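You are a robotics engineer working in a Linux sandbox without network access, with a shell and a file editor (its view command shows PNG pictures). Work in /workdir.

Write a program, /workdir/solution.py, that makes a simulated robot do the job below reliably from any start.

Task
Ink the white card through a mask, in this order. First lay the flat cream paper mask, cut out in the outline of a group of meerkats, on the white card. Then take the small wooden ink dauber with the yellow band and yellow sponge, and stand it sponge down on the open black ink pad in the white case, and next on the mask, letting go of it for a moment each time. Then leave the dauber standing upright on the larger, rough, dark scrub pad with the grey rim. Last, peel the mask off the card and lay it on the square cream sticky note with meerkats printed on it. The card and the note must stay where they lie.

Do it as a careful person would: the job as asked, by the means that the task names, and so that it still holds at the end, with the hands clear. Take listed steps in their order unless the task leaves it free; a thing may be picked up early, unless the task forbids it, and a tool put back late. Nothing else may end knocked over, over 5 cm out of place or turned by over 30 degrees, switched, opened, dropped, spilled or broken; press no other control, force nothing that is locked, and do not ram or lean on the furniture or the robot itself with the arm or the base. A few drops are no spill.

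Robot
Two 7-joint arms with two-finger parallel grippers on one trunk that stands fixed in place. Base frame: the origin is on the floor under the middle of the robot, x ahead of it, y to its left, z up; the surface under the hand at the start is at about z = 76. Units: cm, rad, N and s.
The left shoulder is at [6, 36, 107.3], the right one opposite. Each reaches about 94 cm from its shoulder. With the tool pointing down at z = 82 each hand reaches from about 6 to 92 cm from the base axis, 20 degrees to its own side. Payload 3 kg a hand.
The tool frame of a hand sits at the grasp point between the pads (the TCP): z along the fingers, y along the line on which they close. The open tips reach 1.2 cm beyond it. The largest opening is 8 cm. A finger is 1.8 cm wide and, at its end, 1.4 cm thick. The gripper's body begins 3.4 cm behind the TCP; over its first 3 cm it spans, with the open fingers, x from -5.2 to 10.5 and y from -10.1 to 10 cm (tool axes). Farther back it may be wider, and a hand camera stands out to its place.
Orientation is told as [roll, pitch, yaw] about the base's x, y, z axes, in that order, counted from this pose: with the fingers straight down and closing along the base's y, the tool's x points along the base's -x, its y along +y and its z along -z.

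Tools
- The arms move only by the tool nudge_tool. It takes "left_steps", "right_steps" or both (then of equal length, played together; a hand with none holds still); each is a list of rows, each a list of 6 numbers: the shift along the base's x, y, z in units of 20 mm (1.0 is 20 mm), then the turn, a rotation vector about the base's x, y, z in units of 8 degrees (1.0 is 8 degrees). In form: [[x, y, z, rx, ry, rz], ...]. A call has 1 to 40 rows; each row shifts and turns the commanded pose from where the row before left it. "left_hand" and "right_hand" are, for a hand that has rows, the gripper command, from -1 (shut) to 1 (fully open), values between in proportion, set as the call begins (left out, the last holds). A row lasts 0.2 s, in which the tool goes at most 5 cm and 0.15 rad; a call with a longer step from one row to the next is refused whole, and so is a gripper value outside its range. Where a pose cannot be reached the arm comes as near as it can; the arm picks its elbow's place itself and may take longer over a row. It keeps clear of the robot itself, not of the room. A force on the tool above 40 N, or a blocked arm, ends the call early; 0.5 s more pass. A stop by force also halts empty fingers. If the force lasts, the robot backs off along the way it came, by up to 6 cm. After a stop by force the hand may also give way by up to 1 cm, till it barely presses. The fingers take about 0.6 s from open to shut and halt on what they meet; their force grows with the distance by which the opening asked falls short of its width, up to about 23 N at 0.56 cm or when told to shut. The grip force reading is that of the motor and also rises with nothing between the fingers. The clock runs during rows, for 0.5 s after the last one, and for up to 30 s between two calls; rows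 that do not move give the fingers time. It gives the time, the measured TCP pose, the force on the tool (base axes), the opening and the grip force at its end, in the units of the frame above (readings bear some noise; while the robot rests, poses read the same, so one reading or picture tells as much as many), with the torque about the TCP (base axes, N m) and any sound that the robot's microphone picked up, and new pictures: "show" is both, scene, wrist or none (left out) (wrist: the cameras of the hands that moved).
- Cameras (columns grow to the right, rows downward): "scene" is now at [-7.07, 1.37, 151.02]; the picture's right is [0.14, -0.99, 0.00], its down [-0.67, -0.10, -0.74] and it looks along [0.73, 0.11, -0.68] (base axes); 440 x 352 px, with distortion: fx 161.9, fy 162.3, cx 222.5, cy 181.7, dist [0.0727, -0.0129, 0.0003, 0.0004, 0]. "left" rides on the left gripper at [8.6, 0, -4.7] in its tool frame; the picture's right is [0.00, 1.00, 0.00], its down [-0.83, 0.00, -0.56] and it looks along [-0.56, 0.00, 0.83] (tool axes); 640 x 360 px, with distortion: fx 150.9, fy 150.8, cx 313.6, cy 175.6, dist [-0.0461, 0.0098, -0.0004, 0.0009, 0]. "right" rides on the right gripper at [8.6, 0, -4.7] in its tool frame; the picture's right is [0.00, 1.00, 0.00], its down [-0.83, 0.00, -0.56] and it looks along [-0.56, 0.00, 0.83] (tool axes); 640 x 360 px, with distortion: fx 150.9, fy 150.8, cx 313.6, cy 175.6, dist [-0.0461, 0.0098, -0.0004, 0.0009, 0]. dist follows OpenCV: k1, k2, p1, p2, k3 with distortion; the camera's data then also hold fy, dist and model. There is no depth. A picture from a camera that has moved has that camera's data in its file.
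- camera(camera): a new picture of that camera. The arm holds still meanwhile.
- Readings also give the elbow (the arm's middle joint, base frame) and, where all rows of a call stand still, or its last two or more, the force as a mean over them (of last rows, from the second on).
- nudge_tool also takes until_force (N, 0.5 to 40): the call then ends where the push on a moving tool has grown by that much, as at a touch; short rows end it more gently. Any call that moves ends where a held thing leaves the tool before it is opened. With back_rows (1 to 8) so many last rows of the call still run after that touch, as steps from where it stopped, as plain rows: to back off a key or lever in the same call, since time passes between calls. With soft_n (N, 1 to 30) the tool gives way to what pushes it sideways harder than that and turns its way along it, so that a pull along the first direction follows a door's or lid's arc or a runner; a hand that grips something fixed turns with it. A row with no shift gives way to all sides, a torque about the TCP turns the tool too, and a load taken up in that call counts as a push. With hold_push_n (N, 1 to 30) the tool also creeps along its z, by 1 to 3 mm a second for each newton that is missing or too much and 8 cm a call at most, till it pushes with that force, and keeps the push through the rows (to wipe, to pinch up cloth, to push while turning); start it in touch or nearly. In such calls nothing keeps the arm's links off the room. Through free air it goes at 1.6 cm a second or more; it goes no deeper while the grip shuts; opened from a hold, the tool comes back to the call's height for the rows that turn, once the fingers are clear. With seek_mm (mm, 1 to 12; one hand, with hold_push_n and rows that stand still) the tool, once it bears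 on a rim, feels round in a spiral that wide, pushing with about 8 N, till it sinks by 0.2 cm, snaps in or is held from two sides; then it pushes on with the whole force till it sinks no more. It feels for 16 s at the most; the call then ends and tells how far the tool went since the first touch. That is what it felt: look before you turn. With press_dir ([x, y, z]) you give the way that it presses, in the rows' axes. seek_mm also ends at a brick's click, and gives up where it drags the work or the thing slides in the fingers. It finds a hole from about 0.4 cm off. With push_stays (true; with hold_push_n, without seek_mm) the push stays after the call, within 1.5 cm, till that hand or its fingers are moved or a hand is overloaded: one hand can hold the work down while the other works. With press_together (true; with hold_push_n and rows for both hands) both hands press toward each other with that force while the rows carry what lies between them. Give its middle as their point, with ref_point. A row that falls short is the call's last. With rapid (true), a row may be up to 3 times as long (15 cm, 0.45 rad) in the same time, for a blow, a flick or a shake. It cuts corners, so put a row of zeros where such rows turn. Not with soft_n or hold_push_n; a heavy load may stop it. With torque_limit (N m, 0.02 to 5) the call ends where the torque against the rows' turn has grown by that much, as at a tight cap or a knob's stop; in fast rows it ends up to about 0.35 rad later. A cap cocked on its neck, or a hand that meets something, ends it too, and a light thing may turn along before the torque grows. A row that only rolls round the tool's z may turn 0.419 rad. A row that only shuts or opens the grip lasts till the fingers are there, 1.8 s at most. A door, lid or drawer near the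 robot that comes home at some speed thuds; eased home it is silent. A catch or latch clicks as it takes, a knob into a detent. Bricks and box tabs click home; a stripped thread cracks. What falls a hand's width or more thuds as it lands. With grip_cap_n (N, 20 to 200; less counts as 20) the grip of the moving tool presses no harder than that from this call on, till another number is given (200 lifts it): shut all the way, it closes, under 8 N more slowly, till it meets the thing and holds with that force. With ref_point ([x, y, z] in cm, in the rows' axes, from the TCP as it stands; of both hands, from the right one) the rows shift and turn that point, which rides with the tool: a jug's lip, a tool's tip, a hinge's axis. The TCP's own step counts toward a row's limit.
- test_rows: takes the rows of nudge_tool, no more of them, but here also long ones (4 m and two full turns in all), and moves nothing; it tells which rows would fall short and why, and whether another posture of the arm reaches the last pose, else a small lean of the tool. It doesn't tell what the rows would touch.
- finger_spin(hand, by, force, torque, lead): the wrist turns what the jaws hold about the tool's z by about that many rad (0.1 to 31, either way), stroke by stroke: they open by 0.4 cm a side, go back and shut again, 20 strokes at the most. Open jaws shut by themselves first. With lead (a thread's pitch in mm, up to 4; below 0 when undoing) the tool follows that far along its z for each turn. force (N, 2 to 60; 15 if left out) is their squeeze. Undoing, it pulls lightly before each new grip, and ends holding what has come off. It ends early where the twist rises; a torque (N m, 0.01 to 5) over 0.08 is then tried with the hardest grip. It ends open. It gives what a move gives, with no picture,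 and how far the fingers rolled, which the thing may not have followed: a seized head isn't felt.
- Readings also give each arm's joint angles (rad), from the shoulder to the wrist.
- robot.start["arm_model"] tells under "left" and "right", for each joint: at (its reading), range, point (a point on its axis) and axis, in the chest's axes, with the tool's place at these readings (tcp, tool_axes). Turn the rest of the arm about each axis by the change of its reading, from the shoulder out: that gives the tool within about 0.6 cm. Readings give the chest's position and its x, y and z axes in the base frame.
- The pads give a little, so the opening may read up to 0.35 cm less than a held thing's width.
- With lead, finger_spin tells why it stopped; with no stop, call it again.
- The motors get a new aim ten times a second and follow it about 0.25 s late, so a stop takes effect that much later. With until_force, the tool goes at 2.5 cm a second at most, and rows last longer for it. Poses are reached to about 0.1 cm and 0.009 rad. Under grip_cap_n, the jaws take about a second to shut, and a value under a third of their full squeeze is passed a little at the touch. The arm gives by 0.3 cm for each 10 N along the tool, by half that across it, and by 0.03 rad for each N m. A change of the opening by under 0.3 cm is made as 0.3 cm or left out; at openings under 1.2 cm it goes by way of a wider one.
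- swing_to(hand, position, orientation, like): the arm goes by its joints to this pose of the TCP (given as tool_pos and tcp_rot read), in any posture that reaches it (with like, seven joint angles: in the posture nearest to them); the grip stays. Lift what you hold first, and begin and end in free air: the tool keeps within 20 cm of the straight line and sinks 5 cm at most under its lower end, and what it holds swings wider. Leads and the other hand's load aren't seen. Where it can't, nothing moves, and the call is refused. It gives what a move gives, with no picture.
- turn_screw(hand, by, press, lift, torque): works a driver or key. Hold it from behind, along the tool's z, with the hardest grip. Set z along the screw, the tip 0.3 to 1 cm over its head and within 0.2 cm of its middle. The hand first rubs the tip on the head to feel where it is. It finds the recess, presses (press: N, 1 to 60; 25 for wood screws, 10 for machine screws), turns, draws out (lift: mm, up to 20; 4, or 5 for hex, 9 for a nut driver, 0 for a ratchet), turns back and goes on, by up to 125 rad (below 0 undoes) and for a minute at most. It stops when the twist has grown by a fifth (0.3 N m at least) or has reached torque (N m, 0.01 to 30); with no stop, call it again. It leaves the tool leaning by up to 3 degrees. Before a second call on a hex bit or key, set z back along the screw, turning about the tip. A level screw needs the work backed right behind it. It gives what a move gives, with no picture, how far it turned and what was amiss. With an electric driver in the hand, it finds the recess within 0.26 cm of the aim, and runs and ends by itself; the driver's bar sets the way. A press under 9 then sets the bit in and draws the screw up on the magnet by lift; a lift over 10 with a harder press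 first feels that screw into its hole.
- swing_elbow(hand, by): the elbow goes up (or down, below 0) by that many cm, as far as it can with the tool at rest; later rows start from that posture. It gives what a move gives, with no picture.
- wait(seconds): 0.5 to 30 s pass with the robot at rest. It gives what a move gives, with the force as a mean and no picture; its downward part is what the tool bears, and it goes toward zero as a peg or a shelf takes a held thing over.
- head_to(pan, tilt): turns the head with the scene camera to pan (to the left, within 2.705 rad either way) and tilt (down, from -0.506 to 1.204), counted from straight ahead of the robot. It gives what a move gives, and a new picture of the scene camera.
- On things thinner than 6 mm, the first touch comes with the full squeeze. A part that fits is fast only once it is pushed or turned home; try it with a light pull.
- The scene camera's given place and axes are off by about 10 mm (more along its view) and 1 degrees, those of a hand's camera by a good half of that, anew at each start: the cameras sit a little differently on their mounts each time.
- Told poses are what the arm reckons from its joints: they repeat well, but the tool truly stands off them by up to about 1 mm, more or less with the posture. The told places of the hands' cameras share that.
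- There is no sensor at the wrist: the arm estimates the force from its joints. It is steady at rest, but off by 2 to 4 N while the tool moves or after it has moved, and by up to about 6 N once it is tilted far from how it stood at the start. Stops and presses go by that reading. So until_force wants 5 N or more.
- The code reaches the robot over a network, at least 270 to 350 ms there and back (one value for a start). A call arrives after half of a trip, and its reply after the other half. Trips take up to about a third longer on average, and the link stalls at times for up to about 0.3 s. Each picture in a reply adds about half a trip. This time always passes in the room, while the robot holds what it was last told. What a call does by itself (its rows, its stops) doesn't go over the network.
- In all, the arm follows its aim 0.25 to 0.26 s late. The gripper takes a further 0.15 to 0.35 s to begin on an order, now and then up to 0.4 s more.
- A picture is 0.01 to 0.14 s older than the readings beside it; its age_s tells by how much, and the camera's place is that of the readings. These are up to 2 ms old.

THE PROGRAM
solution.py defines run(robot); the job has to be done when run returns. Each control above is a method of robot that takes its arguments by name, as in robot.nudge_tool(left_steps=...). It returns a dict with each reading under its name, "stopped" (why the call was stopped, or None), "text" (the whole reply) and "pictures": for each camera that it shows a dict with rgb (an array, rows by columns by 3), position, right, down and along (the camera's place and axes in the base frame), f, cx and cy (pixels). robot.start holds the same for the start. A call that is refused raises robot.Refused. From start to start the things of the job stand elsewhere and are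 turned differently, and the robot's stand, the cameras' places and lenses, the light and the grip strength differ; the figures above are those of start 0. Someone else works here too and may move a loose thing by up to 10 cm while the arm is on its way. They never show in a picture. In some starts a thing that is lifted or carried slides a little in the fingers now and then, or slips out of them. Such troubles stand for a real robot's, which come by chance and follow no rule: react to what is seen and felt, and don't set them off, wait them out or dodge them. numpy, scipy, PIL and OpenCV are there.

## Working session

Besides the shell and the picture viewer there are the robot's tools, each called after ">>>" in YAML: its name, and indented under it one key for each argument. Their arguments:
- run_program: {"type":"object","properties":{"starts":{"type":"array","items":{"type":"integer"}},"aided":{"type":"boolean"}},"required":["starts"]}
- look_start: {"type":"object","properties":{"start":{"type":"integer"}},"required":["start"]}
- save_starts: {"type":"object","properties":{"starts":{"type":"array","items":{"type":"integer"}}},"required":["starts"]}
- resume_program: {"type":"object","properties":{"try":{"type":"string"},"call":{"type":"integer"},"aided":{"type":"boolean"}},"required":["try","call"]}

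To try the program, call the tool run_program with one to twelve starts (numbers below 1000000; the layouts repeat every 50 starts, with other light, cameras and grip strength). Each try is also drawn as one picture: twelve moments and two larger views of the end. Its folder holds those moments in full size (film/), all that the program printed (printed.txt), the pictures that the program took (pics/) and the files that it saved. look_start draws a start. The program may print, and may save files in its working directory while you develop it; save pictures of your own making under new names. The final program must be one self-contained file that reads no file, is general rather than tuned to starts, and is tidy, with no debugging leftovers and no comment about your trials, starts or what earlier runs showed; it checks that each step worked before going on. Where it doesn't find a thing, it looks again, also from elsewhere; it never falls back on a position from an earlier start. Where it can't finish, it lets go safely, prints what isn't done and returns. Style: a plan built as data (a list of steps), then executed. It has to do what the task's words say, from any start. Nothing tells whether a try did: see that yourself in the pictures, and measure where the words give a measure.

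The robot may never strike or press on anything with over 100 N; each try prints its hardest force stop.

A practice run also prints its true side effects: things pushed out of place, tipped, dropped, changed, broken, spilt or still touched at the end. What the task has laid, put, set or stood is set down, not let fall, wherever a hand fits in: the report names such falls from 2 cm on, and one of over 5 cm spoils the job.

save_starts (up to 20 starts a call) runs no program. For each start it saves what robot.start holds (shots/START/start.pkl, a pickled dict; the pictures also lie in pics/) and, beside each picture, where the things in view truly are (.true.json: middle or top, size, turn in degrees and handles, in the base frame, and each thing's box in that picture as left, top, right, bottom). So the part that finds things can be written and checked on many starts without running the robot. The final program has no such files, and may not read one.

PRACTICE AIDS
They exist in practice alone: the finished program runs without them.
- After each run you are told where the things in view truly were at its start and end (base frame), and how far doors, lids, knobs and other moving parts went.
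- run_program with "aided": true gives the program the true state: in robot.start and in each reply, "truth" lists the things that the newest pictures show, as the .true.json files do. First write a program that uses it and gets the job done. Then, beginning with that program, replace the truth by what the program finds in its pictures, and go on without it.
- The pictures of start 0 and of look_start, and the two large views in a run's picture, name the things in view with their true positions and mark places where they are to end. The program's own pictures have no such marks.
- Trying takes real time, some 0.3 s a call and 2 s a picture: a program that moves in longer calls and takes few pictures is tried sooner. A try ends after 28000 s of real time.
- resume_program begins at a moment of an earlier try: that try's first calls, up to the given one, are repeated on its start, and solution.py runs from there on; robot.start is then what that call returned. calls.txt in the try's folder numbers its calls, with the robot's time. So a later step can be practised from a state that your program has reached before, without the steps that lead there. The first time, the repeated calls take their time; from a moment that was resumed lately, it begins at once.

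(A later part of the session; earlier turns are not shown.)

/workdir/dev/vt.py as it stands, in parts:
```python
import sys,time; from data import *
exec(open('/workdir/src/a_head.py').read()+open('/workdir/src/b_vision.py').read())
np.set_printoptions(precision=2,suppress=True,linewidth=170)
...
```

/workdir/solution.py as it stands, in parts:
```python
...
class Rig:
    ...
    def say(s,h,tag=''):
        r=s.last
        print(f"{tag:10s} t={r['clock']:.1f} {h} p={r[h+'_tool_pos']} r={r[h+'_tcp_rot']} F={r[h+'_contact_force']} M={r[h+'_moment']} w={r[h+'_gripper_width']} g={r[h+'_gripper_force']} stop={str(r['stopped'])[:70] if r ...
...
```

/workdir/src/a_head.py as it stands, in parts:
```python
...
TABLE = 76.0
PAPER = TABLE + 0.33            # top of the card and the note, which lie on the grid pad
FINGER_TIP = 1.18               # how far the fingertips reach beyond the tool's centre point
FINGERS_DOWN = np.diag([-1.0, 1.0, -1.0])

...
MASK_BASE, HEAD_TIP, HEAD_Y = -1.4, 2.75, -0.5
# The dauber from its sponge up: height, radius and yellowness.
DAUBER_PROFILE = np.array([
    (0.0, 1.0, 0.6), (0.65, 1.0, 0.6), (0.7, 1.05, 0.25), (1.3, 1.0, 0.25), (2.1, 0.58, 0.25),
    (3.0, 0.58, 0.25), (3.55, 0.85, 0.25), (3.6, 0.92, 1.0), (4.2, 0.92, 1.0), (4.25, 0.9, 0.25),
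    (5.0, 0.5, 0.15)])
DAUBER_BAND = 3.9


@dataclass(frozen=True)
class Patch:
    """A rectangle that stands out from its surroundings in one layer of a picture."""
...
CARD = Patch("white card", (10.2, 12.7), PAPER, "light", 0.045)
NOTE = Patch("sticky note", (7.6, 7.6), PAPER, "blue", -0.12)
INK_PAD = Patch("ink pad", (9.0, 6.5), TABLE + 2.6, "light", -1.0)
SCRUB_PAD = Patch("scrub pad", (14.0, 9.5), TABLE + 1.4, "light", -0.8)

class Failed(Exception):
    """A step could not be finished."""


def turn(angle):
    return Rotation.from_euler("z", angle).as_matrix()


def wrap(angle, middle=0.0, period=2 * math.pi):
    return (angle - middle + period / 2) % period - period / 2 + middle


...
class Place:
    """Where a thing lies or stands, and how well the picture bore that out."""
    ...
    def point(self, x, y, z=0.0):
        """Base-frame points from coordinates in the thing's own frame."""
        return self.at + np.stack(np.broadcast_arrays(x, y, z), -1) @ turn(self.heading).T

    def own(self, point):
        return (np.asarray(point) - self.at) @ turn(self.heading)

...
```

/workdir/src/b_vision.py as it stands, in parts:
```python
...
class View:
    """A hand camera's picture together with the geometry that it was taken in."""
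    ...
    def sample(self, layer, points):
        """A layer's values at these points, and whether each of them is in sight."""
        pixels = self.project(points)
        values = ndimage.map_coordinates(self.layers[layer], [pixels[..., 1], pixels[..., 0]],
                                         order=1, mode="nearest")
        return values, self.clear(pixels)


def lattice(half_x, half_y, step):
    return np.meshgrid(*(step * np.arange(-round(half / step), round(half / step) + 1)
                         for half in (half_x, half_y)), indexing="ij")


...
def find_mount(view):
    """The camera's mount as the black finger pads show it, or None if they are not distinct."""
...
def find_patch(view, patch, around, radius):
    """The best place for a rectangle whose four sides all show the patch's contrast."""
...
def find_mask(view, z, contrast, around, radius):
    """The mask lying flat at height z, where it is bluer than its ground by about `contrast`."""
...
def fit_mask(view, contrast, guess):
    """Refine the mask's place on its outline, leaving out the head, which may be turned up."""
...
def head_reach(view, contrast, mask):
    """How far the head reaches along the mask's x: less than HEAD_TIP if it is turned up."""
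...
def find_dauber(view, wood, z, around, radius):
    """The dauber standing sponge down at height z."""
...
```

View /workdir/pics/m.png

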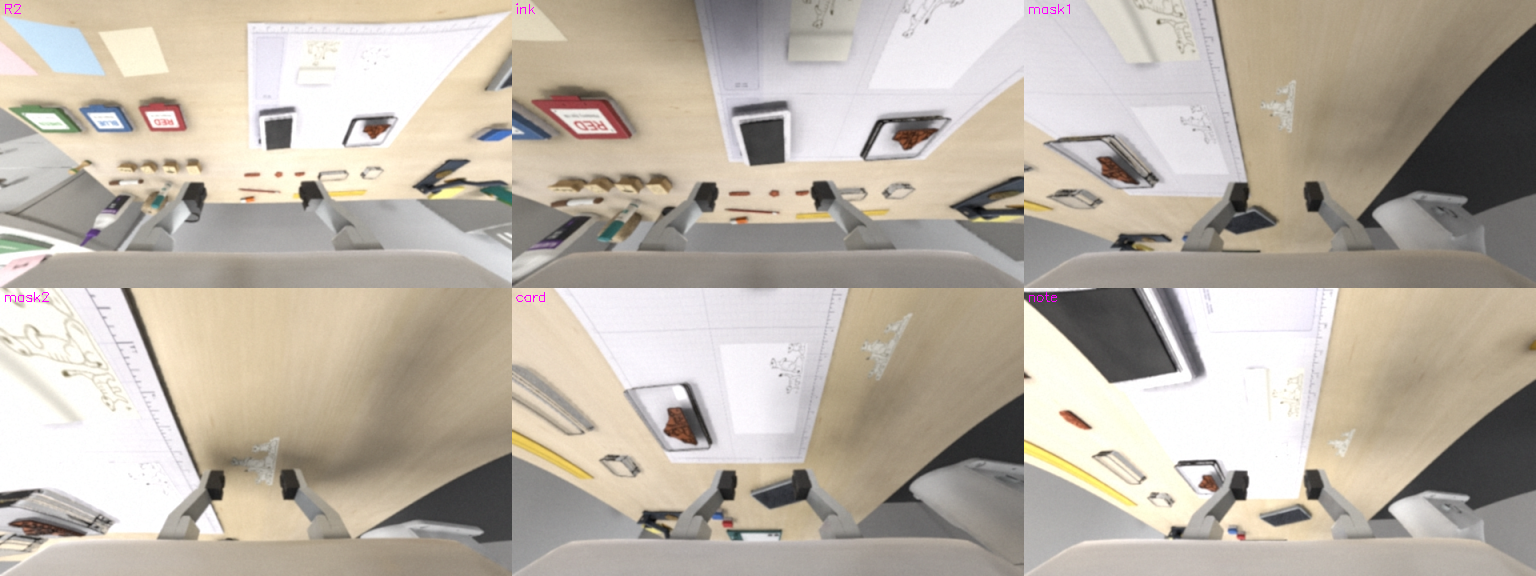

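```bash
cd /workdir/src; python3 - <<'E'
s=open('a_head.py').read()
a=s.index('DAUBER_PROFILE'); b=s.index('@dataclass(frozen=True)')
s=s[:a]+'''DAUBER_PROFILE = np.array([
    (0.0, 0.95, 0.55), (0.7, 0.95, 0.55), (0.75, 1.05, 0.25), (1.3, 1.0, 0.25), (2.1, 0.58, 0.25),
    (3.1, 0.58, 0.25), (3.85, 0.9, 0.25), (3.9, 0.92, 0.9), (4.5, 0.92, 0.9), (4.55, 0.85, 0.2),
    (5.0, 0.5, 0.15)])
DAUBER_BAND = 4.2
DAUBER_GRIP = 4.0               # height of the grasp above the sponge


'''+s[b:]
s=s.replace('"blue", -0.12)','"blue", -0.055)')
s=s.replace('''class Failed(Exception):
    """A step could not be finished."""
''','''class Setback(Exception):
    """An attempt did not work out; the step may be tried again."""
''')
open('a_head.py','w').write(s)
E
cat > c_hand.py <<'E'
# ---------------------------------------------------------------- moving

def upright(yaw):
    return turn(yaw) @ FINGERS_DOWN


class Hand:
    """One arm with its gripper and its camera."""

    def __init__(self, robot, side):
        self.robot, self.side, self.reply = robot, side, robot.start
        self.outward = 1 if side == "left" else -1
        self.yaw = -self.outward * math.pi / 2      # at work the camera looks in from outside
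        self.mount = None
        self.wood = None

    @property
    def at(self):
        return np.array(self.reply[self.side + "_tool_pos"], float)

    @property
    def tool(self):
        angles = self.reply[self.side + "_tcp_rot"]
        return Rotation.from_euler("xyz", angles).as_matrix() @ FINGERS_DOWN

    @property
    def opening(self):
        return float(self.reply[self.side + "_gripper_width"])

    def look(self):
        self.reply = self.robot.camera(camera=self.side)
        return View(self.reply["pictures"][self.side], self.at, self.tool, self.opening, self.mount)

    def within_reach(self, point):
        """The nearest point at the same height that the hand reaches with its fingers down."""
        shoulder = np.array([6.0, 36.0 * self.outward, point[2]])
        distance = np.linalg.norm(point - shoulder)
        return shoulder + (point - shoulder) * min(1.0, REACH / distance)

    def play(self, shifts, spin=(0, 0, 0), opening=None, **options):
        """Run one row for each shift, sharing out the rotation vector `spin` among them."""
        share = np.asarray(spin) / len(shifts) / math.radians(8)
        options[self.side + "_steps"] = [[*map(float, np.asarray(shift) / 2), *map(float, share)]
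                                         for shift in shifts]
        if opening is not None:
            options[self.side + "_hand"] = opening / 4 - 1
        self.reply = self.robot.nudge_tool(**options)
        if self.reply["stopped"] and "until_force" not in options:
            raise Setback(f"the {self.side} hand was stopped: {self.reply['stopped']}")

    def move(self, to, tool=None, opening=None, pace=4.0, within=0.3):
        """Go straight to a pose, at most `pace` cm a row; tells whether the hand got there."""
        tool = self.tool if tool is None else tool
        for _ in range(3):
            shift, spin = to - self.at, Rotation.from_matrix(tool @ self.tool.T).as_rotvec()
            rows = math.ceil(max(np.linalg.norm(shift) / pace, np.linalg.norm(spin) / 0.13, 2))
            self.play([shift / rows] * rows, spin, opening)
            if np.linalg.norm(to - self.at) < within:
                return True
        return False

    def go(self, to, tool=None, **options):
        if not self.move(to, tool, **options):
            raise Setback(f"the {self.side} hand does not reach {np.round(to, 1)}")

    def rise(self, height):
        if self.at[2] < height - 0.3:
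            self.move(np.append(self.at[:2], height), pace=1.5, within=1.0)

    def travel(self, to, tool, opening=None):
        """Go to a pose over the top of everything on the table."""
        to = self.within_reach(np.asarray(to, float))
        self.rise(CRUISE)
        self.move(np.append(to[:2], max(to[2], CRUISE)), tool, opening, within=1.0)
        if to[2] < CRUISE:
            self.move(to, tool, pace=1.5)

    def grip(self, *openings):
        for opening in openings:
            self.play([np.zeros(3)] * 4, opening=opening)

    def touch(self, depth):
        """Sink until something is felt."""
        self.play([(0, 0, -0.125)] * math.ceil(depth / 0.125), until_force=5)
        if not self.reply["stopped"]:
            raise Setback(f"the {self.side} hand felt nothing under it")

    def park(self):
        self.travel((40, 38 * self.outward, 100), upright(0))


E
sed -i 's/^FINGERS_DOWN = /CRUISE = TABLE + 8.5            # hand height at which even a held thing clears the others\nREACH = 79.0                    # from above the shoulder, with the fingers down\nFINGERS_DOWN = /' a_head.py
cat > d_job.py <<'E'
# ---------------------------------------------------------------- the job

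MASK, DAUBER, SPARE_SPOT = "mask", "dauber", "spare spot"
PATCHES = {patch.name: patch for patch in (CARD, NOTE, INK_PAD, SCRUB_PAD)}

# Close looks at a thing: how far beyond it, to its side and above it the hand stands.
CLOSE_LOOKS = {"flat": ((3, 0, 11.5), (3, 3, 10), (2, -3, 12), (4, 5, 13), (3, 0, 9)),
               DAUBER: ((0, 0, 8.5), (-2, 2, 10), (1, -3, 11))}
# Where a hand searches: x, y counted outward, z and whether the camera looks in from the side.
OVERVIEW = ((38, 22, 100, 0), (62, 16, 100, 0), (34, 2, 96, 0), (50, 38, 98, 0), (74, 20, 94, 0))
LOW_SWEEP = tuple((x, y, 91, 1) for x in (62, 48, 74) for y in (-4, 12, -18, 28))


def mask_contrast(z):
    """The cream mask is bluer than the table's wood and less blue than paper."""
    return 0.2 if z < PAPER - 0.1 else -0.08


class Job:
    def __init__(self, robot):
        self.hands = {side: Hand(robot, side) for side in ("left", "right")}
        self.hand = None
        self.seen = {}

    def use(self, side):
        """Work with this hand from now on, with the other out of its way."""
        if self.hand is not self.hands[side]:
            self.hands["left" if side == "right" else "right"].park()
            self.hand = self.hands[side]
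        if self.hand.mount is None:
            self.calibrate()

    def calibrate(self):
        """Find the camera's true mount from the fingertips, and the colour of the wood."""
        hand, mounts = self.hand, []
        for x, y, z in ((32, 12, 88), (32, 28, 88), (40, 0, 87), (30, 40, 90)):
            for opening in (8.0, 6.0, 4.0):
                hand.travel((x, y * hand.outward, z), upright(0), opening)
                hand.grip(opening)
                view = hand.look()
                mounts += [mount for mount in [find_mount(view)] if mount is not None]
            agreeing = [mount for mount in mounts
                        if np.linalg.norm((mount - np.median(mounts, 0))[:3]) < 0.15]
            if len(agreeing) >= 3:
                hand.mount = np.mean(agreeing, 0)
                hand.wood = float(np.median(view.layers["yellow"][:130]))
                return
        raise Setback(f"the {hand.side} camera does not show its fingertips clearly")

    # ------------------------------------------------------------ finding things

    def lies_on(self, point, patch, margin):
        """Whether a point is at least `margin` inside a patch, as that was last seen."""
        return (patch.name in self.seen and
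                all(np.abs(self.seen[patch.name].own(point)[:2]) < np.array(patch.size) / 2 - margin))

    def spot(self, name, view, around, radius):
        """The thing's place in this view, if it shows there well enough."""
        if name == MASK:
            places = [find_mask(view, z, mask_contrast(z), around, radius) for z in (TABLE, PAPER)]
            places, enough = [p for p in places if not self.lies_on(p.at, NOTE, 0)], 0.8
        elif name == DAUBER:
            places, enough = [find_dauber(view, self.hand.wood, z, around, radius)
                              for z in (TABLE, PAPER, INK_PAD.z, SCRUB_PAD.z)], 0.72
            places = [p for p in places if p.at[2] == self.ground(p.at)]
        else:
            places, enough = [find_patch(view, PATCHES[name], around, radius)], 0.47
        return max((p for p in places if p.score >= enough), key=score_of, default=None)

    def ground(self, point):
        """The height of what lies under a point."""
        under = [patch.z for patch in PATCHES.values() if self.lies_on(point, patch, 0)]
        return max(under, default=TABLE)

    def inspect(self, name, guess):
        """Look closely where the thing is thought to be, following it if it is near by."""
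        hand = self.hand
        for beyond, aside, above in CLOSE_LOOKS[DAUBER if name == DAUBER else "flat"]:
            stand = Place(guess.at, hand.yaw).point(beyond, aside * hand.outward, above)
            hand.travel(stand, upright(hand.yaw))
            place = self.spot(name, hand.look(), guess.at, 12)
            if place and place.distance(guess) < 2.5:
                self.seen[name] = place
                return place
            guess = place or guess
        return None

    def guesses(self, name):
        """Places worth a close look: where the thing was last, then what a search turns up."""
        hand = self.hand
        if name in self.seen:
            yield self.seen[name]
        for x, y, z, sideways in 2 * (LOW_SWEEP if name in (CARD.name, NOTE.name) else OVERVIEW):
            hand.travel((x, y * hand.outward, z), upright(hand.yaw * sideways))
            place = self.spot(name, hand.look(), hand.at, 1.2 * (z - TABLE) + 5)
            if place:
                yield place

    def locate(self, name):
        for guess in self.guesses(name):
            place = self.inspect(name, guess)
            if place:
                return place
        raise Setback(f"the {name} is not to be seen")

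    # ------------------------------------------------------------ the dauber

    def spare_spot(self):
        """A bare piece of table that is out of the way of the hand at the mask."""
        hand, mask = self.hand, self.seen[MASK]
        for x, y in ((-3, -19), (-10, -19), (-3, -26), (-10, -26), (-17, -10), (-3, 13)):
            spot = Place(mask.at + (x, y, TABLE - mask.at[2]))
            if self.in_the_way(spot, mask):
                continue
            hand.travel(Place(spot.at, hand.yaw).point(3, 0, 11.5), upright(hand.yaw))
            values, seen = hand.look().sample("yellow", spot.point(*lattice(3, 3, 0.2)))
            if seen.all() and np.abs(ndimage.uniform_filter(values, 5) - hand.wood).max() < 0.09:
                return spot
        raise Setback("there is no free spot for the dauber")

    @staticmethod
    def in_the_way(dauber, mask):
        x, y = mask.own(dauber.at)[:2]
        return -12.5 < x < 15 and -13.5 < y * math.copysign(1, math.cos(mask.heading)) < 7.5

    def take_dauber(self):
        hand = self.hand
        dauber = self.locate(DAUBER)
        hand.go(dauber.point(0, 0, 7.0), upright(hand.yaw), opening=5.0, pace=1.5)
        hand.go(dauber.point(0, 0, DAUBER_GRIP), pace=0.75)
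        hand.grip(2.6, 0.0)
        if not 1.0 < hand.opening < 2.4:
            raise Setback("the fingers missed the dauber")

    def stand_dauber(self, side, target):
        """Stand the dauber on a thing and let go of it."""
        self.use(side)
        hand = self.hand
        goal = self.spare_spot() if target == SPARE_SPOT else self.locate(target)
        self.take_dauber()
        if target != SPARE_SPOT:
            goal = self.locate(target)
        foot = hand.within_reach(goal.at)
        hand.travel(foot + (0, 0, DAUBER_GRIP + 1.2), upright(hand.yaw))
        hand.touch(2.0)
        hand.play([(0, 0, 0.05)] * 2)
        hand.grip(2.6, 5.0)
        hand.rise(foot[2] + 8.5)
        self.seen[DAUBER] = Place(foot)
        if self.locate(DAUBER).distance(goal) > np.linalg.norm(foot - goal.at) + 0.8:
            raise Setback(f"the dauber does not stand on the {target}")

    # ------------------------------------------------------------ the mask

    def across(self, heading, lean=0.0):
        """The tool with its fingers closing along a heading; `lean` lowers the finger ahead."""
        yaw = wrap(heading + math.pi / 2, self.hand.yaw - 0.5, math.pi)
        return Rotation.from_rotvec(lean * turn(heading)[:, 1]).as_matrix() @ upright(yaw)

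    def hover(self, mask):
        """The mask's exact place and its head's reach, from between the open fingers."""
        hand, contrast = self.hand, mask_contrast(mask.at[2])
        hand.move(mask.point(0.75, HEAD_Y, 4.0), self.across(mask.heading), 4.8, pace=1.5)
        view = hand.look()
        exact = fit_mask(view, contrast, mask)
        if exact.score < 0.8 or exact.distance(mask) > 1.5:
            raise Setback("the mask is not where it was seen")
        self.seen[MASK] = exact
        return exact, head_reach(view, contrast, exact)

    def raise_tab(self, mask, bite):
        """Catch the head's edge with the far fingertip and sweep it up and back."""
        hand = self.hand
        start = mask.point(HEAD_TIP + 0.4 - hand.opening / 2, HEAD_Y, FINGER_TIP + 0.55)
        hand.go(start, self.across(mask.heading, 0.008), pace=1.0, within=0.15)
        hand.touch(1.5)
        run_up = mask.own(hand.at)[0] + hand.opening / 2 - HEAD_TIP + bite
        sweep = [(-run_up / 4, 0, 0)] * 4 + [(-0.08, 0, 0.05)] * 2 + [(-0.07, 0, 0.07)] * 4
        floor = hand.at[2]
        hand.play(np.array(sweep) @ turn(mask.heading).T)
        hand.play(np.array([(0.15, 0, 0)] * 2 + [(0, 0, 0.5)] * 2) @ turn(mask.heading).T)
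        return floor

    def peel(self, mask, reach, floor):
        """Pinch the tab by its faces and peel the mask back over its base."""
        hand, tool = self.hand, self.across(mask.heading)
        tab = mask.point(reach - 0.1, HEAD_Y)
        hand.go(np.append(tab[:2], floor + 1.2), tool, opening=1.4, pace=1.0)
        hand.grip(1.4)
        hand.go(np.append(tab[:2], floor + 0.17), tool, pace=0.3, within=0.07)
        hand.grip(0.9, 0.5, 0.1)
        pull = [(-0.07, 0, 0.1)] * 6 + [(-0.2, 0, 0.27)] * 12 + [(-0.1, 0, 0.3)] * 6
        hand.play(np.array(pull) @ turn(mask.heading).T)

    def take_mask(self):
        hand, mask = self.hand, self.locate(MASK)
        floor = mask.at[2] + FINGER_TIP + 0.05
        for bite in (0.12, 0.2, 0.05, 0.3, 0.15):
            mask, reach = self.hover(mask)
            if reach > HEAD_TIP - 0.25:
                floor = self.raise_tab(mask, bite)
                mask, reach = self.hover(mask)
            if reach <= HEAD_TIP - 0.25:
                self.peel(mask, reach, floor)
                if fit_mask(hand.look(), mask_contrast(mask.at[2]), mask).score < 0.8:
                    return
        raise Setback("the mask does not come up")

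    def put_mask(self, goal, gap):
        """Set the hanging mask's base down and swing the tab about it to `gap` over the paper."""
        hand, length = self.hand, 3.52
        angles = np.linspace(math.radians(48), math.asin(gap / length), 13)
        arc = goal.point(MASK_BASE + length * np.cos(angles), HEAD_Y,
                         FINGER_TIP + length * np.sin(angles))
        hand.travel(arc[0] + (0, 0, 1.5), self.across(goal.heading))
        hand.go(arc[0], pace=0.4, within=0.15)
        hand.play(np.diff(arc, axis=0))
        hand.grip(0.4, 1.0, 2.0)
        hand.play([(0, 0, 0.4)] * 5)
        self.seen[MASK] = goal

    def make_room(self, side):
        """Stand the dauber aside if the hand would hit it when it reaches for the mask."""
        self.use(side)
        if self.in_the_way(self.locate(DAUBER), self.locate(MASK)):
            self.stand_dauber(side, SPARE_SPOT)

    def mask_to_card(self, side):
        self.use(side)
        self.locate(CARD.name)
        self.take_mask()
        card = self.locate(CARD.name)
        self.put_mask(Place(card.at, card.heading), 0.4)
        if not self.lies_on(self.locate(MASK).at, CARD, 3.0):
            raise Setback("the mask does not lie on the card")

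    def mask_to_note(self, side):
        self.use(side)
        self.locate(NOTE.name)
        self.take_mask()
        note = self.locate(NOTE.name)
        self.put_mask(Place(note.point(-1.1, 0), note.heading), 0.5)
        self.hover_check = self.inspect(NOTE.name, note)

    def let_go(self):
        self.hand.grip(5.0)
        self.hand.rise(CRUISE)

    def withdraw(self):
        for hand in self.hands.values():
            hand.park()


@dataclass(frozen=True)
class Step:
    text: str
    action: object
    arguments: tuple = ()
    attempts: int = 4


PLAN = [
    Step("make room round the mask", Job.make_room, ("right",)),
    Step("lay the mask on the card", Job.mask_to_card, ("right",)),
    Step("stand the dauber on the ink pad", Job.stand_dauber, ("right", INK_PAD.name)),
    Step("stand the dauber on the mask", Job.stand_dauber, ("right", MASK)),
    Step("leave the dauber on the scrub pad", Job.stand_dauber, ("left", SCRUB_PAD.name)),
    Step("lay the mask on the sticky note", Job.mask_to_note, ("right",)),
]


def carry_out(job, step):
    for _ in range(step.attempts):
        try:
            step.action(job, *step.arguments)
            return True
        except Setback as setback:
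            print(f"{step.text}: {setback}")
            job.let_go()
    return False


def run(robot):
    job = Job(robot)
    for number, step in enumerate(PLAN):
        if not carry_out(job, step):
            print("Not done:", "; ".join(left.text for left in PLAN[number:]))
            break
    job.withdraw()
E
cat > z_dev.py <<'E'


# ---- development wrapper
import pickle, builtins, time
_log = open('log.txt', 'w'); _truth = {}; _rec = []; _n = [0]
def L(*a): _log.write(' '.join(str(x) for x in a) + '\n'); _log.flush()
def print(*a): L('!!', *a); builtins.print(*a)
def f2(v, d=2): return '[' + ','.join('%.*f' % (d, x) for x in np.ravel(v)) + ']'
_NM = {'mask': 'flat meerkat mask', 'white card': 'white stamped card', 'sticky note': 'stamped sticky note', 'dauber': 'yellow ink dauber', 'ink pad': 'black ink pad', 'scrub pad': 'stamp scrub pad'}
def TT(name):
    t = _truth.get(_NM[name])
    if not t: return ''
    if 'own_corners' in t: return 'T' + f2(t['centre'], 1) + f2(t['own_corners'], 1) + str(t['top_z'])
    return 'T' + f2(t['centre'], 1) + ' tilt ' + str(t.get('tilt'))
class _Robot:
    def __init__(s, r): s.r = r; s.start = r.start; s.Refused = r.Refused; s.note(r.start)
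    def note(s, x):
        t = x.get('truth')
        if t:
            for y in (t.get('things', t) if isinstance(t, dict) else t): _truth[y['name']] = y
    def __getattr__(s, name):
        def call(**kw):
            x = getattr(s.r, name)(**kw); _n[0] += 1; s.note(x)
            if name == 'nudge_tool':
                h = 'left' if 'left_steps' in kw else 'right'
                L('  .%d t%.0f %s%d' % (_n[0], x['clock'], h[0], len(kw[h + '_steps'])), f2(x[h + '_tool_pos']), f2(x[h + '_tcp_rot'], 3), 'F' + f2(x[h + '_contact_force'], 0), 'w%.2f g%.0f' % (x[h + '_gripper_width'], x[h + '_gripper_force']), ('STOP ' + x['stopped']) if x['stopped'] else '', ('SOUND ' + str(x['sound'])) if x.get('sound') else '')
            return x
        return call
def _wrap(cls, name, say):
    f = getattr(cls, name)
    def g(s, *a, **k):
        r = f(s, *a, **k); say(s, a, r); return r
    setattr(cls, name, g)
def _look(s, a, v):
    _rec.append(dict(n=_n[0], cam=s.side, pic=v.picture, tcp=v.tcp, tool=v.tool, w=v.opening, mount=s.mount, wood=s.wood, truth={k: _truth.get(n) for k, n in _NM.items()}))
_wrap(Hand, 'look', _look)
def _P(p): return 'none' if p is None else '%s %.1f s%.2f' % (f2(p.at), math.degrees(p.heading), p.score)
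_wrap(Job, 'spot', lambda s, a, r: L('#%d spot' % _n[0], a[0], _P(r), TT(a[0])[:18] if a[0] != 'dauber' else TT(a[0])))
_wrap(Job, 'hover', lambda s, a, r: L('#%d hover' % _n[0], _P(r[0]), 'reach %.2f' % r[1], TT('mask')))
_wrap(Job, 'calibrate', lambda s, a, r: L('#%d calib' % _n[0], f2(s.hand.mount), 'wood %.2f' % s.hand.wood))
_wrap(Job, 'take_mask', lambda s, a, r: L('#%d took' % _n[0], f2(s.hand.at), 'w%.2f' % s.hand.opening, TT('mask')))
_wrap(Job, 'raise_tab', lambda s, a, r: L('#%d tab' % _n[0], a[1], r))
_carry = carry_out
def carry_out(job, step):
    L('== %d' % _n[0], step.text); r = _carry(job, step); L('   ', TT('mask'), TT('white card'), TT('dauber')); return r
_run = run
def run(robot):
    try: _run(_Robot(robot))
    finally: pickle.dump(_rec, open('rec.pkl', 'wb'))
E
cat > mk.sh <<'E'
#!/bin/bash
cd /workdir/src; cat a_head.py b_vision.py c_hand.py d_job.py "$@" > ../solution.py; python3 -c "import ast;ast.parse(open('/workdir/solution.py').read())"
E
chmod +x mk.sh; ./mk.sh z_dev.py
```

```text
(no output)
```

>>> run_program:
  starts: [3]
  aided: true

```text
start 3: the program crashed; ended at 7 s after 4 calls; force stops 0; side effects: none; picture: runs/026_start3/film.png
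truly, at the start (base frame, cm): flat meerkat mask middle [41.4, 0.0, 76.0], its own corners [[40.0, 3.4, 76.0], [40.0, -3.4, 76.0], [43.9, -1.2, 76.0], [44.1, -0.1, 76.0]], 100% lying open; white stamped card middle [55.9, 5.6, 76.3], its own corners [[50.8, 11.9, 76.3], [50.8, -0.8, 76.3], [61.0, -0.8, 76.3], [61.0, 11.9, 76.3]], 100% lying open; yellow ink dauber middle [34.3, -23.3, 78.5], turned 70.0 degrees; black ink pad middle [69.3, -16.2, 77.7], turned -84.0 degrees; stamp scrub pad middle [30.8, 41.6, 76.7], turned -180.0 degrees; stamped sticky note middle [53.8, -9.3, 76.5], its own corners [[50.0, -5.5, 76.3], [50.0, -13.1, 76.3], [57.6, -13.0, 76.8], [57.5, -5.4, 76.8]], 100% lying open; ink pad lid middle [69.3, -16.2, 76.7], turned -84.0 degrees; grid paper pad middle [61.7, -2.1, 76.1], turned -90.0 degrees; meerkat stamp middle [69.1, 9.4, 78.3], turned -87.0 degrees; large acrylic block middle [69.8, 8.9, 77.1], turned -86.0 degrees; cream card middle [51.5, -46.0, 76.0], its own corners [[47.5, -41.0, 76.0], [48.1, -51.4, 76.0], [55.5, -51.0, 76.0], [54.9, -40.6, 76.0]], 100% lying open; lid of the red ink pad middle [64.7, -45.0, 77.7], turned to -0.0 degrees (shut 0.0, open 170.0); red ink pad middle [65.0, -45.0, 76.7], turned -90.0 degrees; blue cap middle [71.0, 43.0, 77.6], turned -90.0 degrees; blue ink cube middle [71.0, 43.0, 76.8], turned -90.0 degrees; small acrylic block middle [87.0, 20.0, 76.8], turned -95.0 degrees
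truly, at the end (base frame, cm): flat meerkat mask middle [41.4, 0.0, 76.0], its own corners [[40.0, 3.4, 76.0], [40.0, -3.4, 76.0], [43.9, -1.2, 76.0], [44.1, -0.1, 76.0]], 100% lying open; white stamped card middle [55.9, 5.6, 76.3], its own corners [[50.8, 11.9, 76.3], [50.8, -0.8, 76.3], [61.0, -0.8, 76.3], [61.0, 11.9, 76.3]], 100% lying open; yellow ink dauber middle [34.3, -23.3, 78.5], turned 70.0 degrees; black ink pad middle [69.3, -16.2, 77.7], turned -84.0 degrees; stamp scrub pad middle [30.8, 41.6, 76.7], turned -180.0 degrees; stamped sticky note middle [53.8, -9.3, 76.5], its own corners [[50.0, -5.5, 76.3], [50.0, -13.1, 76.3], [57.6, -13.0, 76.8], [57.5, -5.4, 76.8]], 100% lying open; grid paper pad middle [61.7, -2.1, 76.1], turned -90.0 degrees; disc magnet middle [51.3, 63.6, 77.4], turned -90.0 degrees; disc magnet middle [54.0, 63.6, 77.4], turned -90.0 degrees; blue cap middle [71.0, 43.0, 77.6], turned -90.0 degrees; red cap middle [69.0, 50.0, 77.6], turned -90.0 degrees; blue ink cube middle [71.0, 43.0, 76.8], turned -90.0 degrees; red ink cube middle [69.0, 50.0, 76.8], turned -90.0 degrees; ink pad lid middle [69.3, -16.2, 76.7], turned -84.0 degrees; cream card middle [51.5, -46.0, 76.0], its own corners [[47.5, -41.0, 76.0], [48.1, -51.4, 76.0], [55.5, -51.0, 76.0], [54.9, -40.6, 76.0]], 100% lying open; meerkat stamp middle [69.1, 9.4, 78.3], turned -87.0 degrees
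truly, parts that move: lid of the red ink pad turns from 0 (shut) to 170 (open) degrees: -0 at the start, -0 to -0 on the way, -0 at the end
Traceback (most recent call last):
  File "solution.py", line 777, in run
    try: _run(_Robot(robot))
         ~~~~^^^^^^^^^^^^^^^
  File "solution.py", line 726, in run
    if not carry_out(job, step):
           ~~~~~~~~~^^^^^^^^^^^
  File "solution.py", line 774, in carry_out
    L('== %d' % _n[0], step.text); r = _carry(job, step); L('   ', TT('mask'), TT('white card'), TT('dauber')); return r
                                       ~~~~~~^^^^^^^^^^^
  File "solution.py", line 715, in carry_out
    step.action(job, *step.arguments)
    ~~~~~~~~~~~^^^^^^^^^^^^^^^^^^^^^^
  File "solution.py", line 664, in make_room
    self.use(side)
    ~~~~~~~~^^^^^^
  File "solution.py", line 471, in use
    self.calibrate()
    ~~~~~~~~~~~~~~^^
  File "solution.py", line 761, in g
    r = f(s, *a, **k); say(s, a, r); return r
  File "solution.py", line 480, in calibrate
    view = hand.look()
  File "solution.py", line 761, in g
    r = f(s, *a, **k); say(s, a, r); return r
  File "solution.py", line 381, in look
    return View(self.reply["pictures"][self.side], self.at, self.tool, self.opening, self.mount)
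                                                   ^^^^^^^
  File "solution.py", line 368, in at
    return np.array(self.reply[self.side + "_tool_pos"], float)
                    ~~~~~~~~~~^^^^^^^^^^^^^^^^^^^^^^^^^
KeyError: 'right_tool_pos'
```

```bash
cd /workdir; d=$(ls -d runs/* | tail -1); echo $d; grep -v '^  \.' $d/log.txt | cut -c1-220; grep STOP $d/log.txt | cut -c1-200
```

```text
runs/026_start3
== 0 make room round the mask
```

```bash
cd /workdir/src; python3 - <<'E'
s=open('c_hand.py').read()
s=s.replace('''        self.reply = self.robot.camera(camera=self.side)
''','''        self.play([np.zeros(3)], show="wrist")
''')
open('c_hand.py','w').write(s)
E
./mk.sh z_dev.py; wc -l *.py; cat > ../dev/lg.sh <<'E'
#!/bin/bash
# lg.sh nruns [width]
cd /workdir
for d in $(ls -d runs/* | sort | tail -${1:-1}); do echo "#### $d"; grep -v '^  \.' $d/log.txt | cut -c1-${2:-200}; grep -E 'STOP|SOUND' $d/log.txt | grep -v 'force on the tool.*changed' | cut -c1-230; done
E
```

```text
   86 a_head.py
  263 b_vision.py
   91 c_hand.py
  289 d_job.py
   49 z_dev.py
  778 total
```

>>> run_program:
  starts: [3]
  aided: true

```text
start 3: the program ran to its end; ended at 544 s after 286 calls; force stops 0; side effects: yellow dauber tipped; picture: runs/027_start3/film.png
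truly, at the start (base frame, cm): flat meerkat mask middle [41.4, 0.0, 76.0], its own corners [[40.0, 3.4, 76.0], [40.0, -3.4, 76.0], [43.9, -1.2, 76.0], [44.1, -0.1, 76.0]], 100% lying open; white stamped card middle [55.9, 5.6, 76.3], its own corners [[50.8, 11.9, 76.3], [50.8, -0.8, 76.3], [61.0, -0.8, 76.3], [61.0, 11.9, 76.3]], 100% lying open; yellow ink dauber middle [34.3, -23.3, 78.5], turned 70.0 degrees; black ink pad middle [69.3, -16.2, 77.7], turned -84.0 degrees; stamp scrub pad middle [30.8, 41.6, 76.7], turned -180.0 degrees; stamped sticky note middle [53.8, -9.3, 76.5], its own corners [[50.0, -5.5, 76.3], [50.0, -13.1, 76.3], [57.6, -13.0, 76.8], [57.5, -5.4, 76.8]], 100% lying open; ink pad lid middle [69.3, -16.2, 76.7], turned -84.0 degrees; grid paper pad middle [61.7, -2.1, 76.1], turned -90.0 degrees; meerkat stamp middle [69.1, 9.4, 78.3], turned -87.0 degrees; large acrylic block middle [69.8, 8.9, 77.1], turned -86.0 degrees; cream card middle [51.5, -46.0, 76.0], its own corners [[47.5, -41.0, 76.0], [48.1, -51.4, 76.0], [55.5, -51.0, 76.0], [54.9, -40.6, 76.0]], 100% lying open; lid of the red ink pad middle [64.7, -45.0, 77.7], turned to -0.0 degrees (shut 0.0, open 170.0); red ink pad middle [65.0, -45.0, 76.7], turned -90.0 degrees; blue cap middle [71.0, 43.0, 77.6], turned -90.0 degrees; blue ink cube middle [71.0, 43.0, 76.8], turned -90.0 degrees; small acrylic block middle [87.0, 20.0, 76.8], turned -95.0 degrees
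truly, at the end (base frame, cm): flat meerkat mask middle [56.0, 5.5, 76.4], its own corners [[54.7, 8.9, 76.4], [54.7, 2.2, 76.4], [57.8, 4.3, 77.0], [57.8, 5.4, 77.0]], 100% lying open; white stamped card middle [55.9, 5.6, 76.3], its own corners [[50.9, 12.0, 76.3], [50.9, -0.7, 76.3], [61.0, -0.7, 76.3], [61.0, 12.0, 76.3]], 100% lying open; yellow ink dauber middle [59.8, -13.1, 77.3], turned -70.0 degrees; black ink pad middle [69.3, -16.2, 77.7], turned -84.0 degrees; stamp scrub pad middle [30.8, 41.6, 76.7], turned -180.0 degrees; stamped sticky note middle [53.8, -9.3, 76.5], its own corners [[50.0, -5.5, 76.3], [50.0, -13.1, 76.3], [57.6, -13.0, 76.8], [57.5, -5.4, 76.8]], 100% lying open; cream card middle [51.5, -46.0, 76.0], its own corners [[47.5, -41.0, 76.0], [48.1, -51.4, 76.0], [55.5, -51.0, 76.0], [54.9, -40.6, 76.0]], 100% lying open; lid of the red ink pad middle [64.7, -45.0, 77.7], turned to -0.0 degrees (shut 0.0, open 170.0); blue card middle [51.0, -60.0, 76.0], its own corners [[47.7, -54.5, 76.0], [46.9, -65.0, 76.0], [54.3, -65.5, 76.0], [55.1, -55.0, 76.0]], 100% lying open; red ink pad middle [65.0, -45.0, 76.7], turned -90.0 degrees; disc magnet middle [51.3, 63.6, 77.4], turned -90.0 degrees; disc magnet middle [54.0, 63.6, 77.4], turned -90.0 degrees; red cap middle [69.0, 50.0, 77.6], turned -90.0 degrees; blue cap middle [71.0, 43.0, 77.6], turned -90.0 degrees; red ink cube middle [69.0, 50.0, 76.8], turned -90.0 degrees; blue ink cube middle [71.0, 43.0, 76.8], turned -90.0 degrees
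truly, parts that move: lid of the red ink pad turns from 0 (shut) to 170 (open) degrees: -0 at the start, -0 to -0 on the way, -0 at the end; lid of the blue ink pad turns from 0 (shut) to 170 (open) degrees: -0 at the start, -0 to -0 on the way, -0 at the end
lay the mask on the card: the right hand does not reach [43.4 -0.5 77.4]
lay the mask on the card: the right hand does not reach [43.4 -0.6 77.4]
stand the dauber on the ink pad: the right hand was stopped: stopped in row 9 (right hand): the held thing left the tool; the commanded pose is now the measured one
stand the dauber on the ink pad: the dauber is not to be seen
stand the dauber on the ink pad: the dauber is not to be seen
stand the dauber on the ink pad: the dauber is not to be seen
Not done: stand the dauber on the ink pad; stand the dauber on the mask; leave the dauber on the scrub pad; lay the mask on the sticky note
```

```bash
cd /workdir; dev/lg.sh
```

```text
#### runs/027_start3
== 0 make room round the mask
#10 calib [8.33,0.21,-5.49,0.00] wood 0.15
#12 spot dauber [34.10,-23.28,76.00] 0.0 s0.92 T[34.3,-23.3,78.5] tilt 0
#14 spot dauber [34.28,-23.35,76.00] 0.0 s0.95 T[34.3,-23.3,78.5] tilt 0
#16 spot mask [41.29,-0.00,76.00] 0.2 s0.95 T[41.4,0.0,76.0][4
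#18 spot mask [41.32,-0.08,76.00] -0.1 s0.97 T[41.4,0.0,76.0][4
    T[41.4,0.0,76.0][40.0,3.4,76.0,40.0,-3.4,76.0,43.9,-1.2,76.0,44.1,-0.1,76.0]76.0 T[55.9,5.6,76.3][50.8,11.9,76.3,50.8,-0.8,76.3,61.0,-0.8,76.3,61.0,11.9,76.3]76.3 T[34.3,-23.3,78.5] tilt 0
== 18 lay the mask on the card
#20 spot white card [55.81,5.69,76.33] -1.0 s0.64 T[55.9,5.6,76.3][5
#22 spot white card [55.81,5.69,76.33] -1.0 s0.66 T[55.9,5.6,76.3][5
#24 spot mask [41.32,-0.06,76.00] -0.1 s0.97 T[41.4,0.0,76.0][4
#26 hover [41.33,-0.06,76.00] -0.1 s0.97 reach 2.80 T[41.4,0.0,76.0][40.0,3.4,76.0,40.0,-3.4,76.0,43.9,-1.2,76.0,44.1,-0.1,76.0]76.0
#30 tab 0.12 77.18
#32 hover [41.32,-0.04,76.00] -0.1 s0.97 reach 2.14 T[41.4,0.0,76.0][40.0,3.4,76.0,40.0,-3.4,76.0,43.4,-1.2,76.4,43.4,-0.1,76.3]76.4
!! lay the mask on the card: the right hand does not reach [43.4 -0.5 77.4]
#41 spot white card [55.81,5.69,76.33] -1.0 s0.67 T[55.9,5.6,76.3][5
#43 spot mask [41.34,-0.06,76.00] -0.2 s0.97 T[41.4,0.0,76.0][4
#45 hover [41.33,-0.07,76.00] -0.2 s0.97 reach 2.18 T[41.4,0.0,76.0][40.0,3.4,76.0,40.0,-3.4,76.0,43.4,-1.2,76.4,43.4,-0.1,76.3]76.4
!! lay the mask on the card: the right hand does not reach [43.4 -0.6 77.4]
#54 spot white card [55.81,5.49,76.33] -0.0 s0.65 T[55.9,5.6,76.3][5
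#56 spot mask [41.33,-0.08,76.00] -0.2 s0.97 T[41.4,0.0,76.0][4
#58 hover [41.32,-0.06,76.00] -0.2 s0.97 reach 2.16 T[41.4,0.0,76.0][40.0,3.4,76.0,40.0,-3.4,76.0,43.4,-1.2,76.4,43.4,-0.1,76.3]76.4
#66 took [39.97,-0.57,83.08] w0.07 T[38.9,-0.1,80.2][37.8,3.4,79.4,37.8,-3.4,79.4,40.0,-1.2,82.0,40.0,-0.1,82.0]82.1
#69 spot white card [55.81,5.49,76.33] -1.0 s0.57 T[55.9,5.6,76.3][5
#80 spot mask [56.03,5.51,76.33] -0.7 s0.95 T[56.0,5.5,76.4][5
    T[56.0,5.5,76.4][54.7,8.9,76.4,54.7,2.2,76.4,57.8,4.3,77.0,57.8,5.4,77.0]77.1 T[55.9,5.6,76.3][50.9,12.0,76.3,50.9,-0.7,76.3,61.0,-0.7,76.3,61.0,12.0,76.3]76.3 T[34.3,-23.3,78.5] tilt 0
== 80 stand the dauber on the ink pad
#82 spot ink pad none T[69.3,-16.2,77.7]
#84 spot ink pad [69.50,-16.20,78.60] 6.0 s0.72 T[69.3,-16.2,77.7]
#86 spot ink pad [69.70,-16.18,78.60] 6.0 s0.78 T[69.3,-16.2,77.7]
#88 spot dauber [34.26,-23.34,76.00] 0.0 s0.94 T[34.3,-23.3,78.5] tilt 0
!! stand the dauber on the ink pad: the right hand was stopped: stopped in row 9 (right hand): the held thing left the tool; the commanded pose is now the measured one
#97 spot ink pad [69.70,-16.18,78.60] 6.0 s0.79 T[69.3,-16.2,77.7]
#99 spot dauber none T[59.8,-13.1,77.3] tilt 92
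#101 spot dauber none T[59.8,-13.1,77.3] tilt 92
#103 spot dauber none T[59.8,-13.1,77.3] tilt 92
#105 spot dauber [55.81,-14.35,76.00] 0.0 s0.72 T[59.8,-13.1,77.3] tilt 92
#107 spot dauber none T[59.8,-13.1,77.3] tilt 92
#109 spot dauber none T[59.8,-13.1,77.3] tilt 92
#111 spot dauber none T[59.8,-13.1,77.3] tilt 92
#113 spot dauber [58.01,-13.68,76.00] 0.0 s0.76 T[59.8,-13.1,77.3] tilt 92
#115 spot dauber none T[59.8,-13.1,77.3] tilt 92
#117 spot dauber none T[59.8,-13.1,77.3] tilt 92
#119 spot dauber none T[59.8,-13.1,77.3] tilt 92
#121 spot dauber none T[59.8,-13.1,77.3] tilt 92
#123 spot dauber [56.68,-15.71,76.00] 0.0 s0.74 T[59.8,-13.1,77.3] tilt 92
#125 spot dauber none T[59.8,-13.1,77.3] tilt 92
#127 spot dauber none T[59.8,-13.1,77.3] tilt 92
#129 spot dauber none T[59.8,-13.1,77.3] tilt 92
#131 spot dauber none T[59.8,-13.1,77.3] tilt 92
#133 spot dauber none T[59.8,-13.1,77.3] tilt 92
#135 spot dauber [58.03,-13.73,76.00] 0.0 s0.75 T[59.8,-13.1,77.3] tilt 92
#137 spot dauber none T[59.8,-13.1,77.3] tilt 92
#139 spot dauber none T[59.8,-13.1,77.3] tilt 92
#141 spot dauber none T[59.8,-13.1,77.3] tilt 92
#143 spot dauber none T[59.8,-13.1,77.3] tilt 92
#145 spot dauber [56.60,-15.77,76.00] 0.0 s0.73 T[59.8,-13.1,77.3] tilt 92
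#147 spot dauber none T[59.8,-13.1,77.3] tilt 92
#149 spot dauber none T[59.8,-13.1,77.3] tilt 92
#151 spot dauber none T[59.8,-13.1,77.3] tilt 92
#153 spot dauber none T[59.8,-13.1,77.3] tilt 92
!! stand the dauber on the ink pad: the dauber is not to be seen
#156 spot ink pad [69.70,-16.18,78.60] 6.0 s0.78 T[69.3,-16.2,77.7]
#158 spot dauber none T[59.8,-13.1,77.3] tilt 92
#160 spot dauber none T[59.8,-13.1,77.3] tilt 92
#162 spot dauber none T[59.8,-13.1,77.3] tilt 92
#164 spot dauber [55.86,-14.41,76.00] 0.0 s0.73 T[59.8,-13.1,77.3] tilt 92
#166 spot dauber none T[59.8,-13.1,77.3] tilt 92
#168 spot dauber none T[59.8,-13.1,77.3] tilt 92
#170 spot dauber none T[59.8,-13.1,77.3] tilt 92
#172 spot dauber [58.00,-13.71,76.00] 0.0 s0.74 T[59.8,-13.1,77.3] tilt 92
#174 spot dauber none T[59.8,-13.1,77.3] tilt 92
#176 spot dauber none T[59.8,-13.1,77.3] tilt 92
#178 spot dauber none T[59.8,-13.1,77.3] tilt 92
#180 spot dauber none T[59.8,-13.1,77.3] tilt 92
#182 spot dauber [56.68,-15.67,76.00] 0.0 s0.74 T[59.8,-13.1,77.3] tilt 92
#184 spot dauber none T[59.8,-13.1,77.3] tilt 92
#186 spot dauber none T[59.8,-13.1,77.3] tilt 92
#188 spot dauber none T[59.8,-13.1,77.3] tilt 92
#190 spot dauber none T[59.8,-13.1,77.3] tilt 92
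#192 spot dauber [55.81,-14.42,76.00] 0.0 s0.72 T[59.8,-13.1,77.3] tilt 92
#194 spot dauber none T[59.8,-13.1,77.3] tilt 92
#196 spot dauber none T[59.8,-13.1,77.3] tilt 92
#198 spot dauber none T[59.8,-13.1,77.3] tilt 92
#200 spot dauber [58.02,-13.68,76.00] 0.0 s0.76 T[59.8,-13.1,77.3] tilt 92
#202 spot dauber none T[59.8,-13.1,77.3] tilt 92
#204 spot dauber none T[59.8,-13.1,77.3] tilt 92
#206 spot dauber none T[59.8,-13.1,77.3] tilt 92
#208 spot dauber none T[59.8,-13.1,77.3] tilt 92
#210 spot dauber [56.68,-15.75,76.00] 0.0 s0.74 T[59.8,-13.1,77.3] tilt 92
#212 spot dauber none T[59.8,-13.1,77.3] tilt 92
#214 spot dauber none T[59.8,-13.1,77.3] tilt 92
#216 spot dauber none T[59.8,-13.1,77.3] tilt 92
#218 spot dauber none T[59.8,-13.1,77.3] tilt 92
!! stand the dauber on the ink pad: the dauber is not to be seen
#221 spot ink pad [69.70,-16.18,78.60] 6.0 s0.78 T[69.3,-16.2,77.7]
#223 spot dauber none T[59.8,-13.1,77.3] tilt 92
#225 spot dauber none T[59.8,-13.1,77.3] tilt 92
#227 spot dauber none T[59.8,-13.1,77.3] tilt 92
#229 spot dauber [55.89,-14.41,76.00] 0.0 s0.72 T[59.8,-13.1,77.3] tilt 92
#231 spot dauber none T[59.8,-13.1,77.3] tilt 92
#233 spot dauber none T[59.8,-13.1,77.3] tilt 92
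#235 spot dauber none T[59.8,-13.1,77.3] tilt 92
#237 spot dauber [58.03,-13.67,76.00] 0.0 s0.76 T[59.8,-13.1,77.3] tilt 92
#239 spot dauber none T[59.8,-13.1,77.3] tilt 92
#241 spot dauber none T[59.8,-13.1,77.3] tilt 92
#243 spot dauber none T[59.8,-13.1,77.3] tilt 92
#245 spot dauber none T[59.8,-13.1,77.3] tilt 92
#247 spot dauber [56.74,-15.74,76.00] 0.0 s0.74 T[59.8,-13.1,77.3] tilt 92
#249 spot dauber none T[59.8,-13.1,77.3] tilt 92
#251 spot dauber none T[59.8,-13.1,77.3] tilt 92
#253 spot dauber none T[59.8,-13.1,77.3] tilt 92
#255 spot dauber none T[59.8,-13.1,77.3] tilt 92
#257 spot dauber [55.90,-14.35,76.00] 0.0 s0.72 T[59.8,-13.1,77.3] tilt 92
#259 spot dauber none T[59.8,-13.1,77.3] tilt 92
#261 spot dauber none T[59.8,-13.1,77.3] tilt 92
#263 spot dauber none T[59.8,-13.1,77.3] tilt 92
#265 spot dauber [57.92,-13.66,76.00] 0.0 s0.74 T[59.8,-13.1,77.3] tilt 92
#267 spot dauber none T[59.8,-13.1,77.3] tilt 92
#269 spot dauber none T[59.8,-13.1,77.3] tilt 92
#271 spot dauber none T[59.8,-13.1,77.3] tilt 92
#273 spot dauber none T[59.8,-13.1,77.3] tilt 92
#275 spot dauber [56.67,-15.80,76.00] 0.0 s0.75 T[59.8,-13.1,77.3] tilt 92
#277 spot dauber none T[59.8,-13.1,77.3] tilt 92
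#279 spot dauber none T[59.8,-13.1,77.3] tilt 92
#281 spot dauber none T[59.8,-13.1,77.3] tilt 92
#283 spot dauber none T[59.8,-13.1,77.3] tilt 92
!! stand the dauber on the ink pad: the dauber is not to be seen
    T[56.0,5.5,76.4][54.7,8.9,76.4,54.7,2.2,76.4,57.8,4.3,77.0,57.8,5.4,77.0]77.1 T[55.9,5.6,76.3][50.9,12.0,76.3,50.9,-0.7,76.3,61.0,-0.7,76.3,61.0,12.0,76.3]76.3 T[59.8,-13.1,77.3] tilt 92
!! Not done: stand the dauber on the ink pad; stand the dauber on the mask; leave the dauber on the scrub pad; lay the mask on the sticky note
  .94 t176 r10 [63.86,-14.84,89.14] [0.002,-0.003,1.569] F[0,-0,2] w0.00 g18 STOP stopped in row 9 (right hand): the held thing left the tool; the commanded pose is now the measured one 
```

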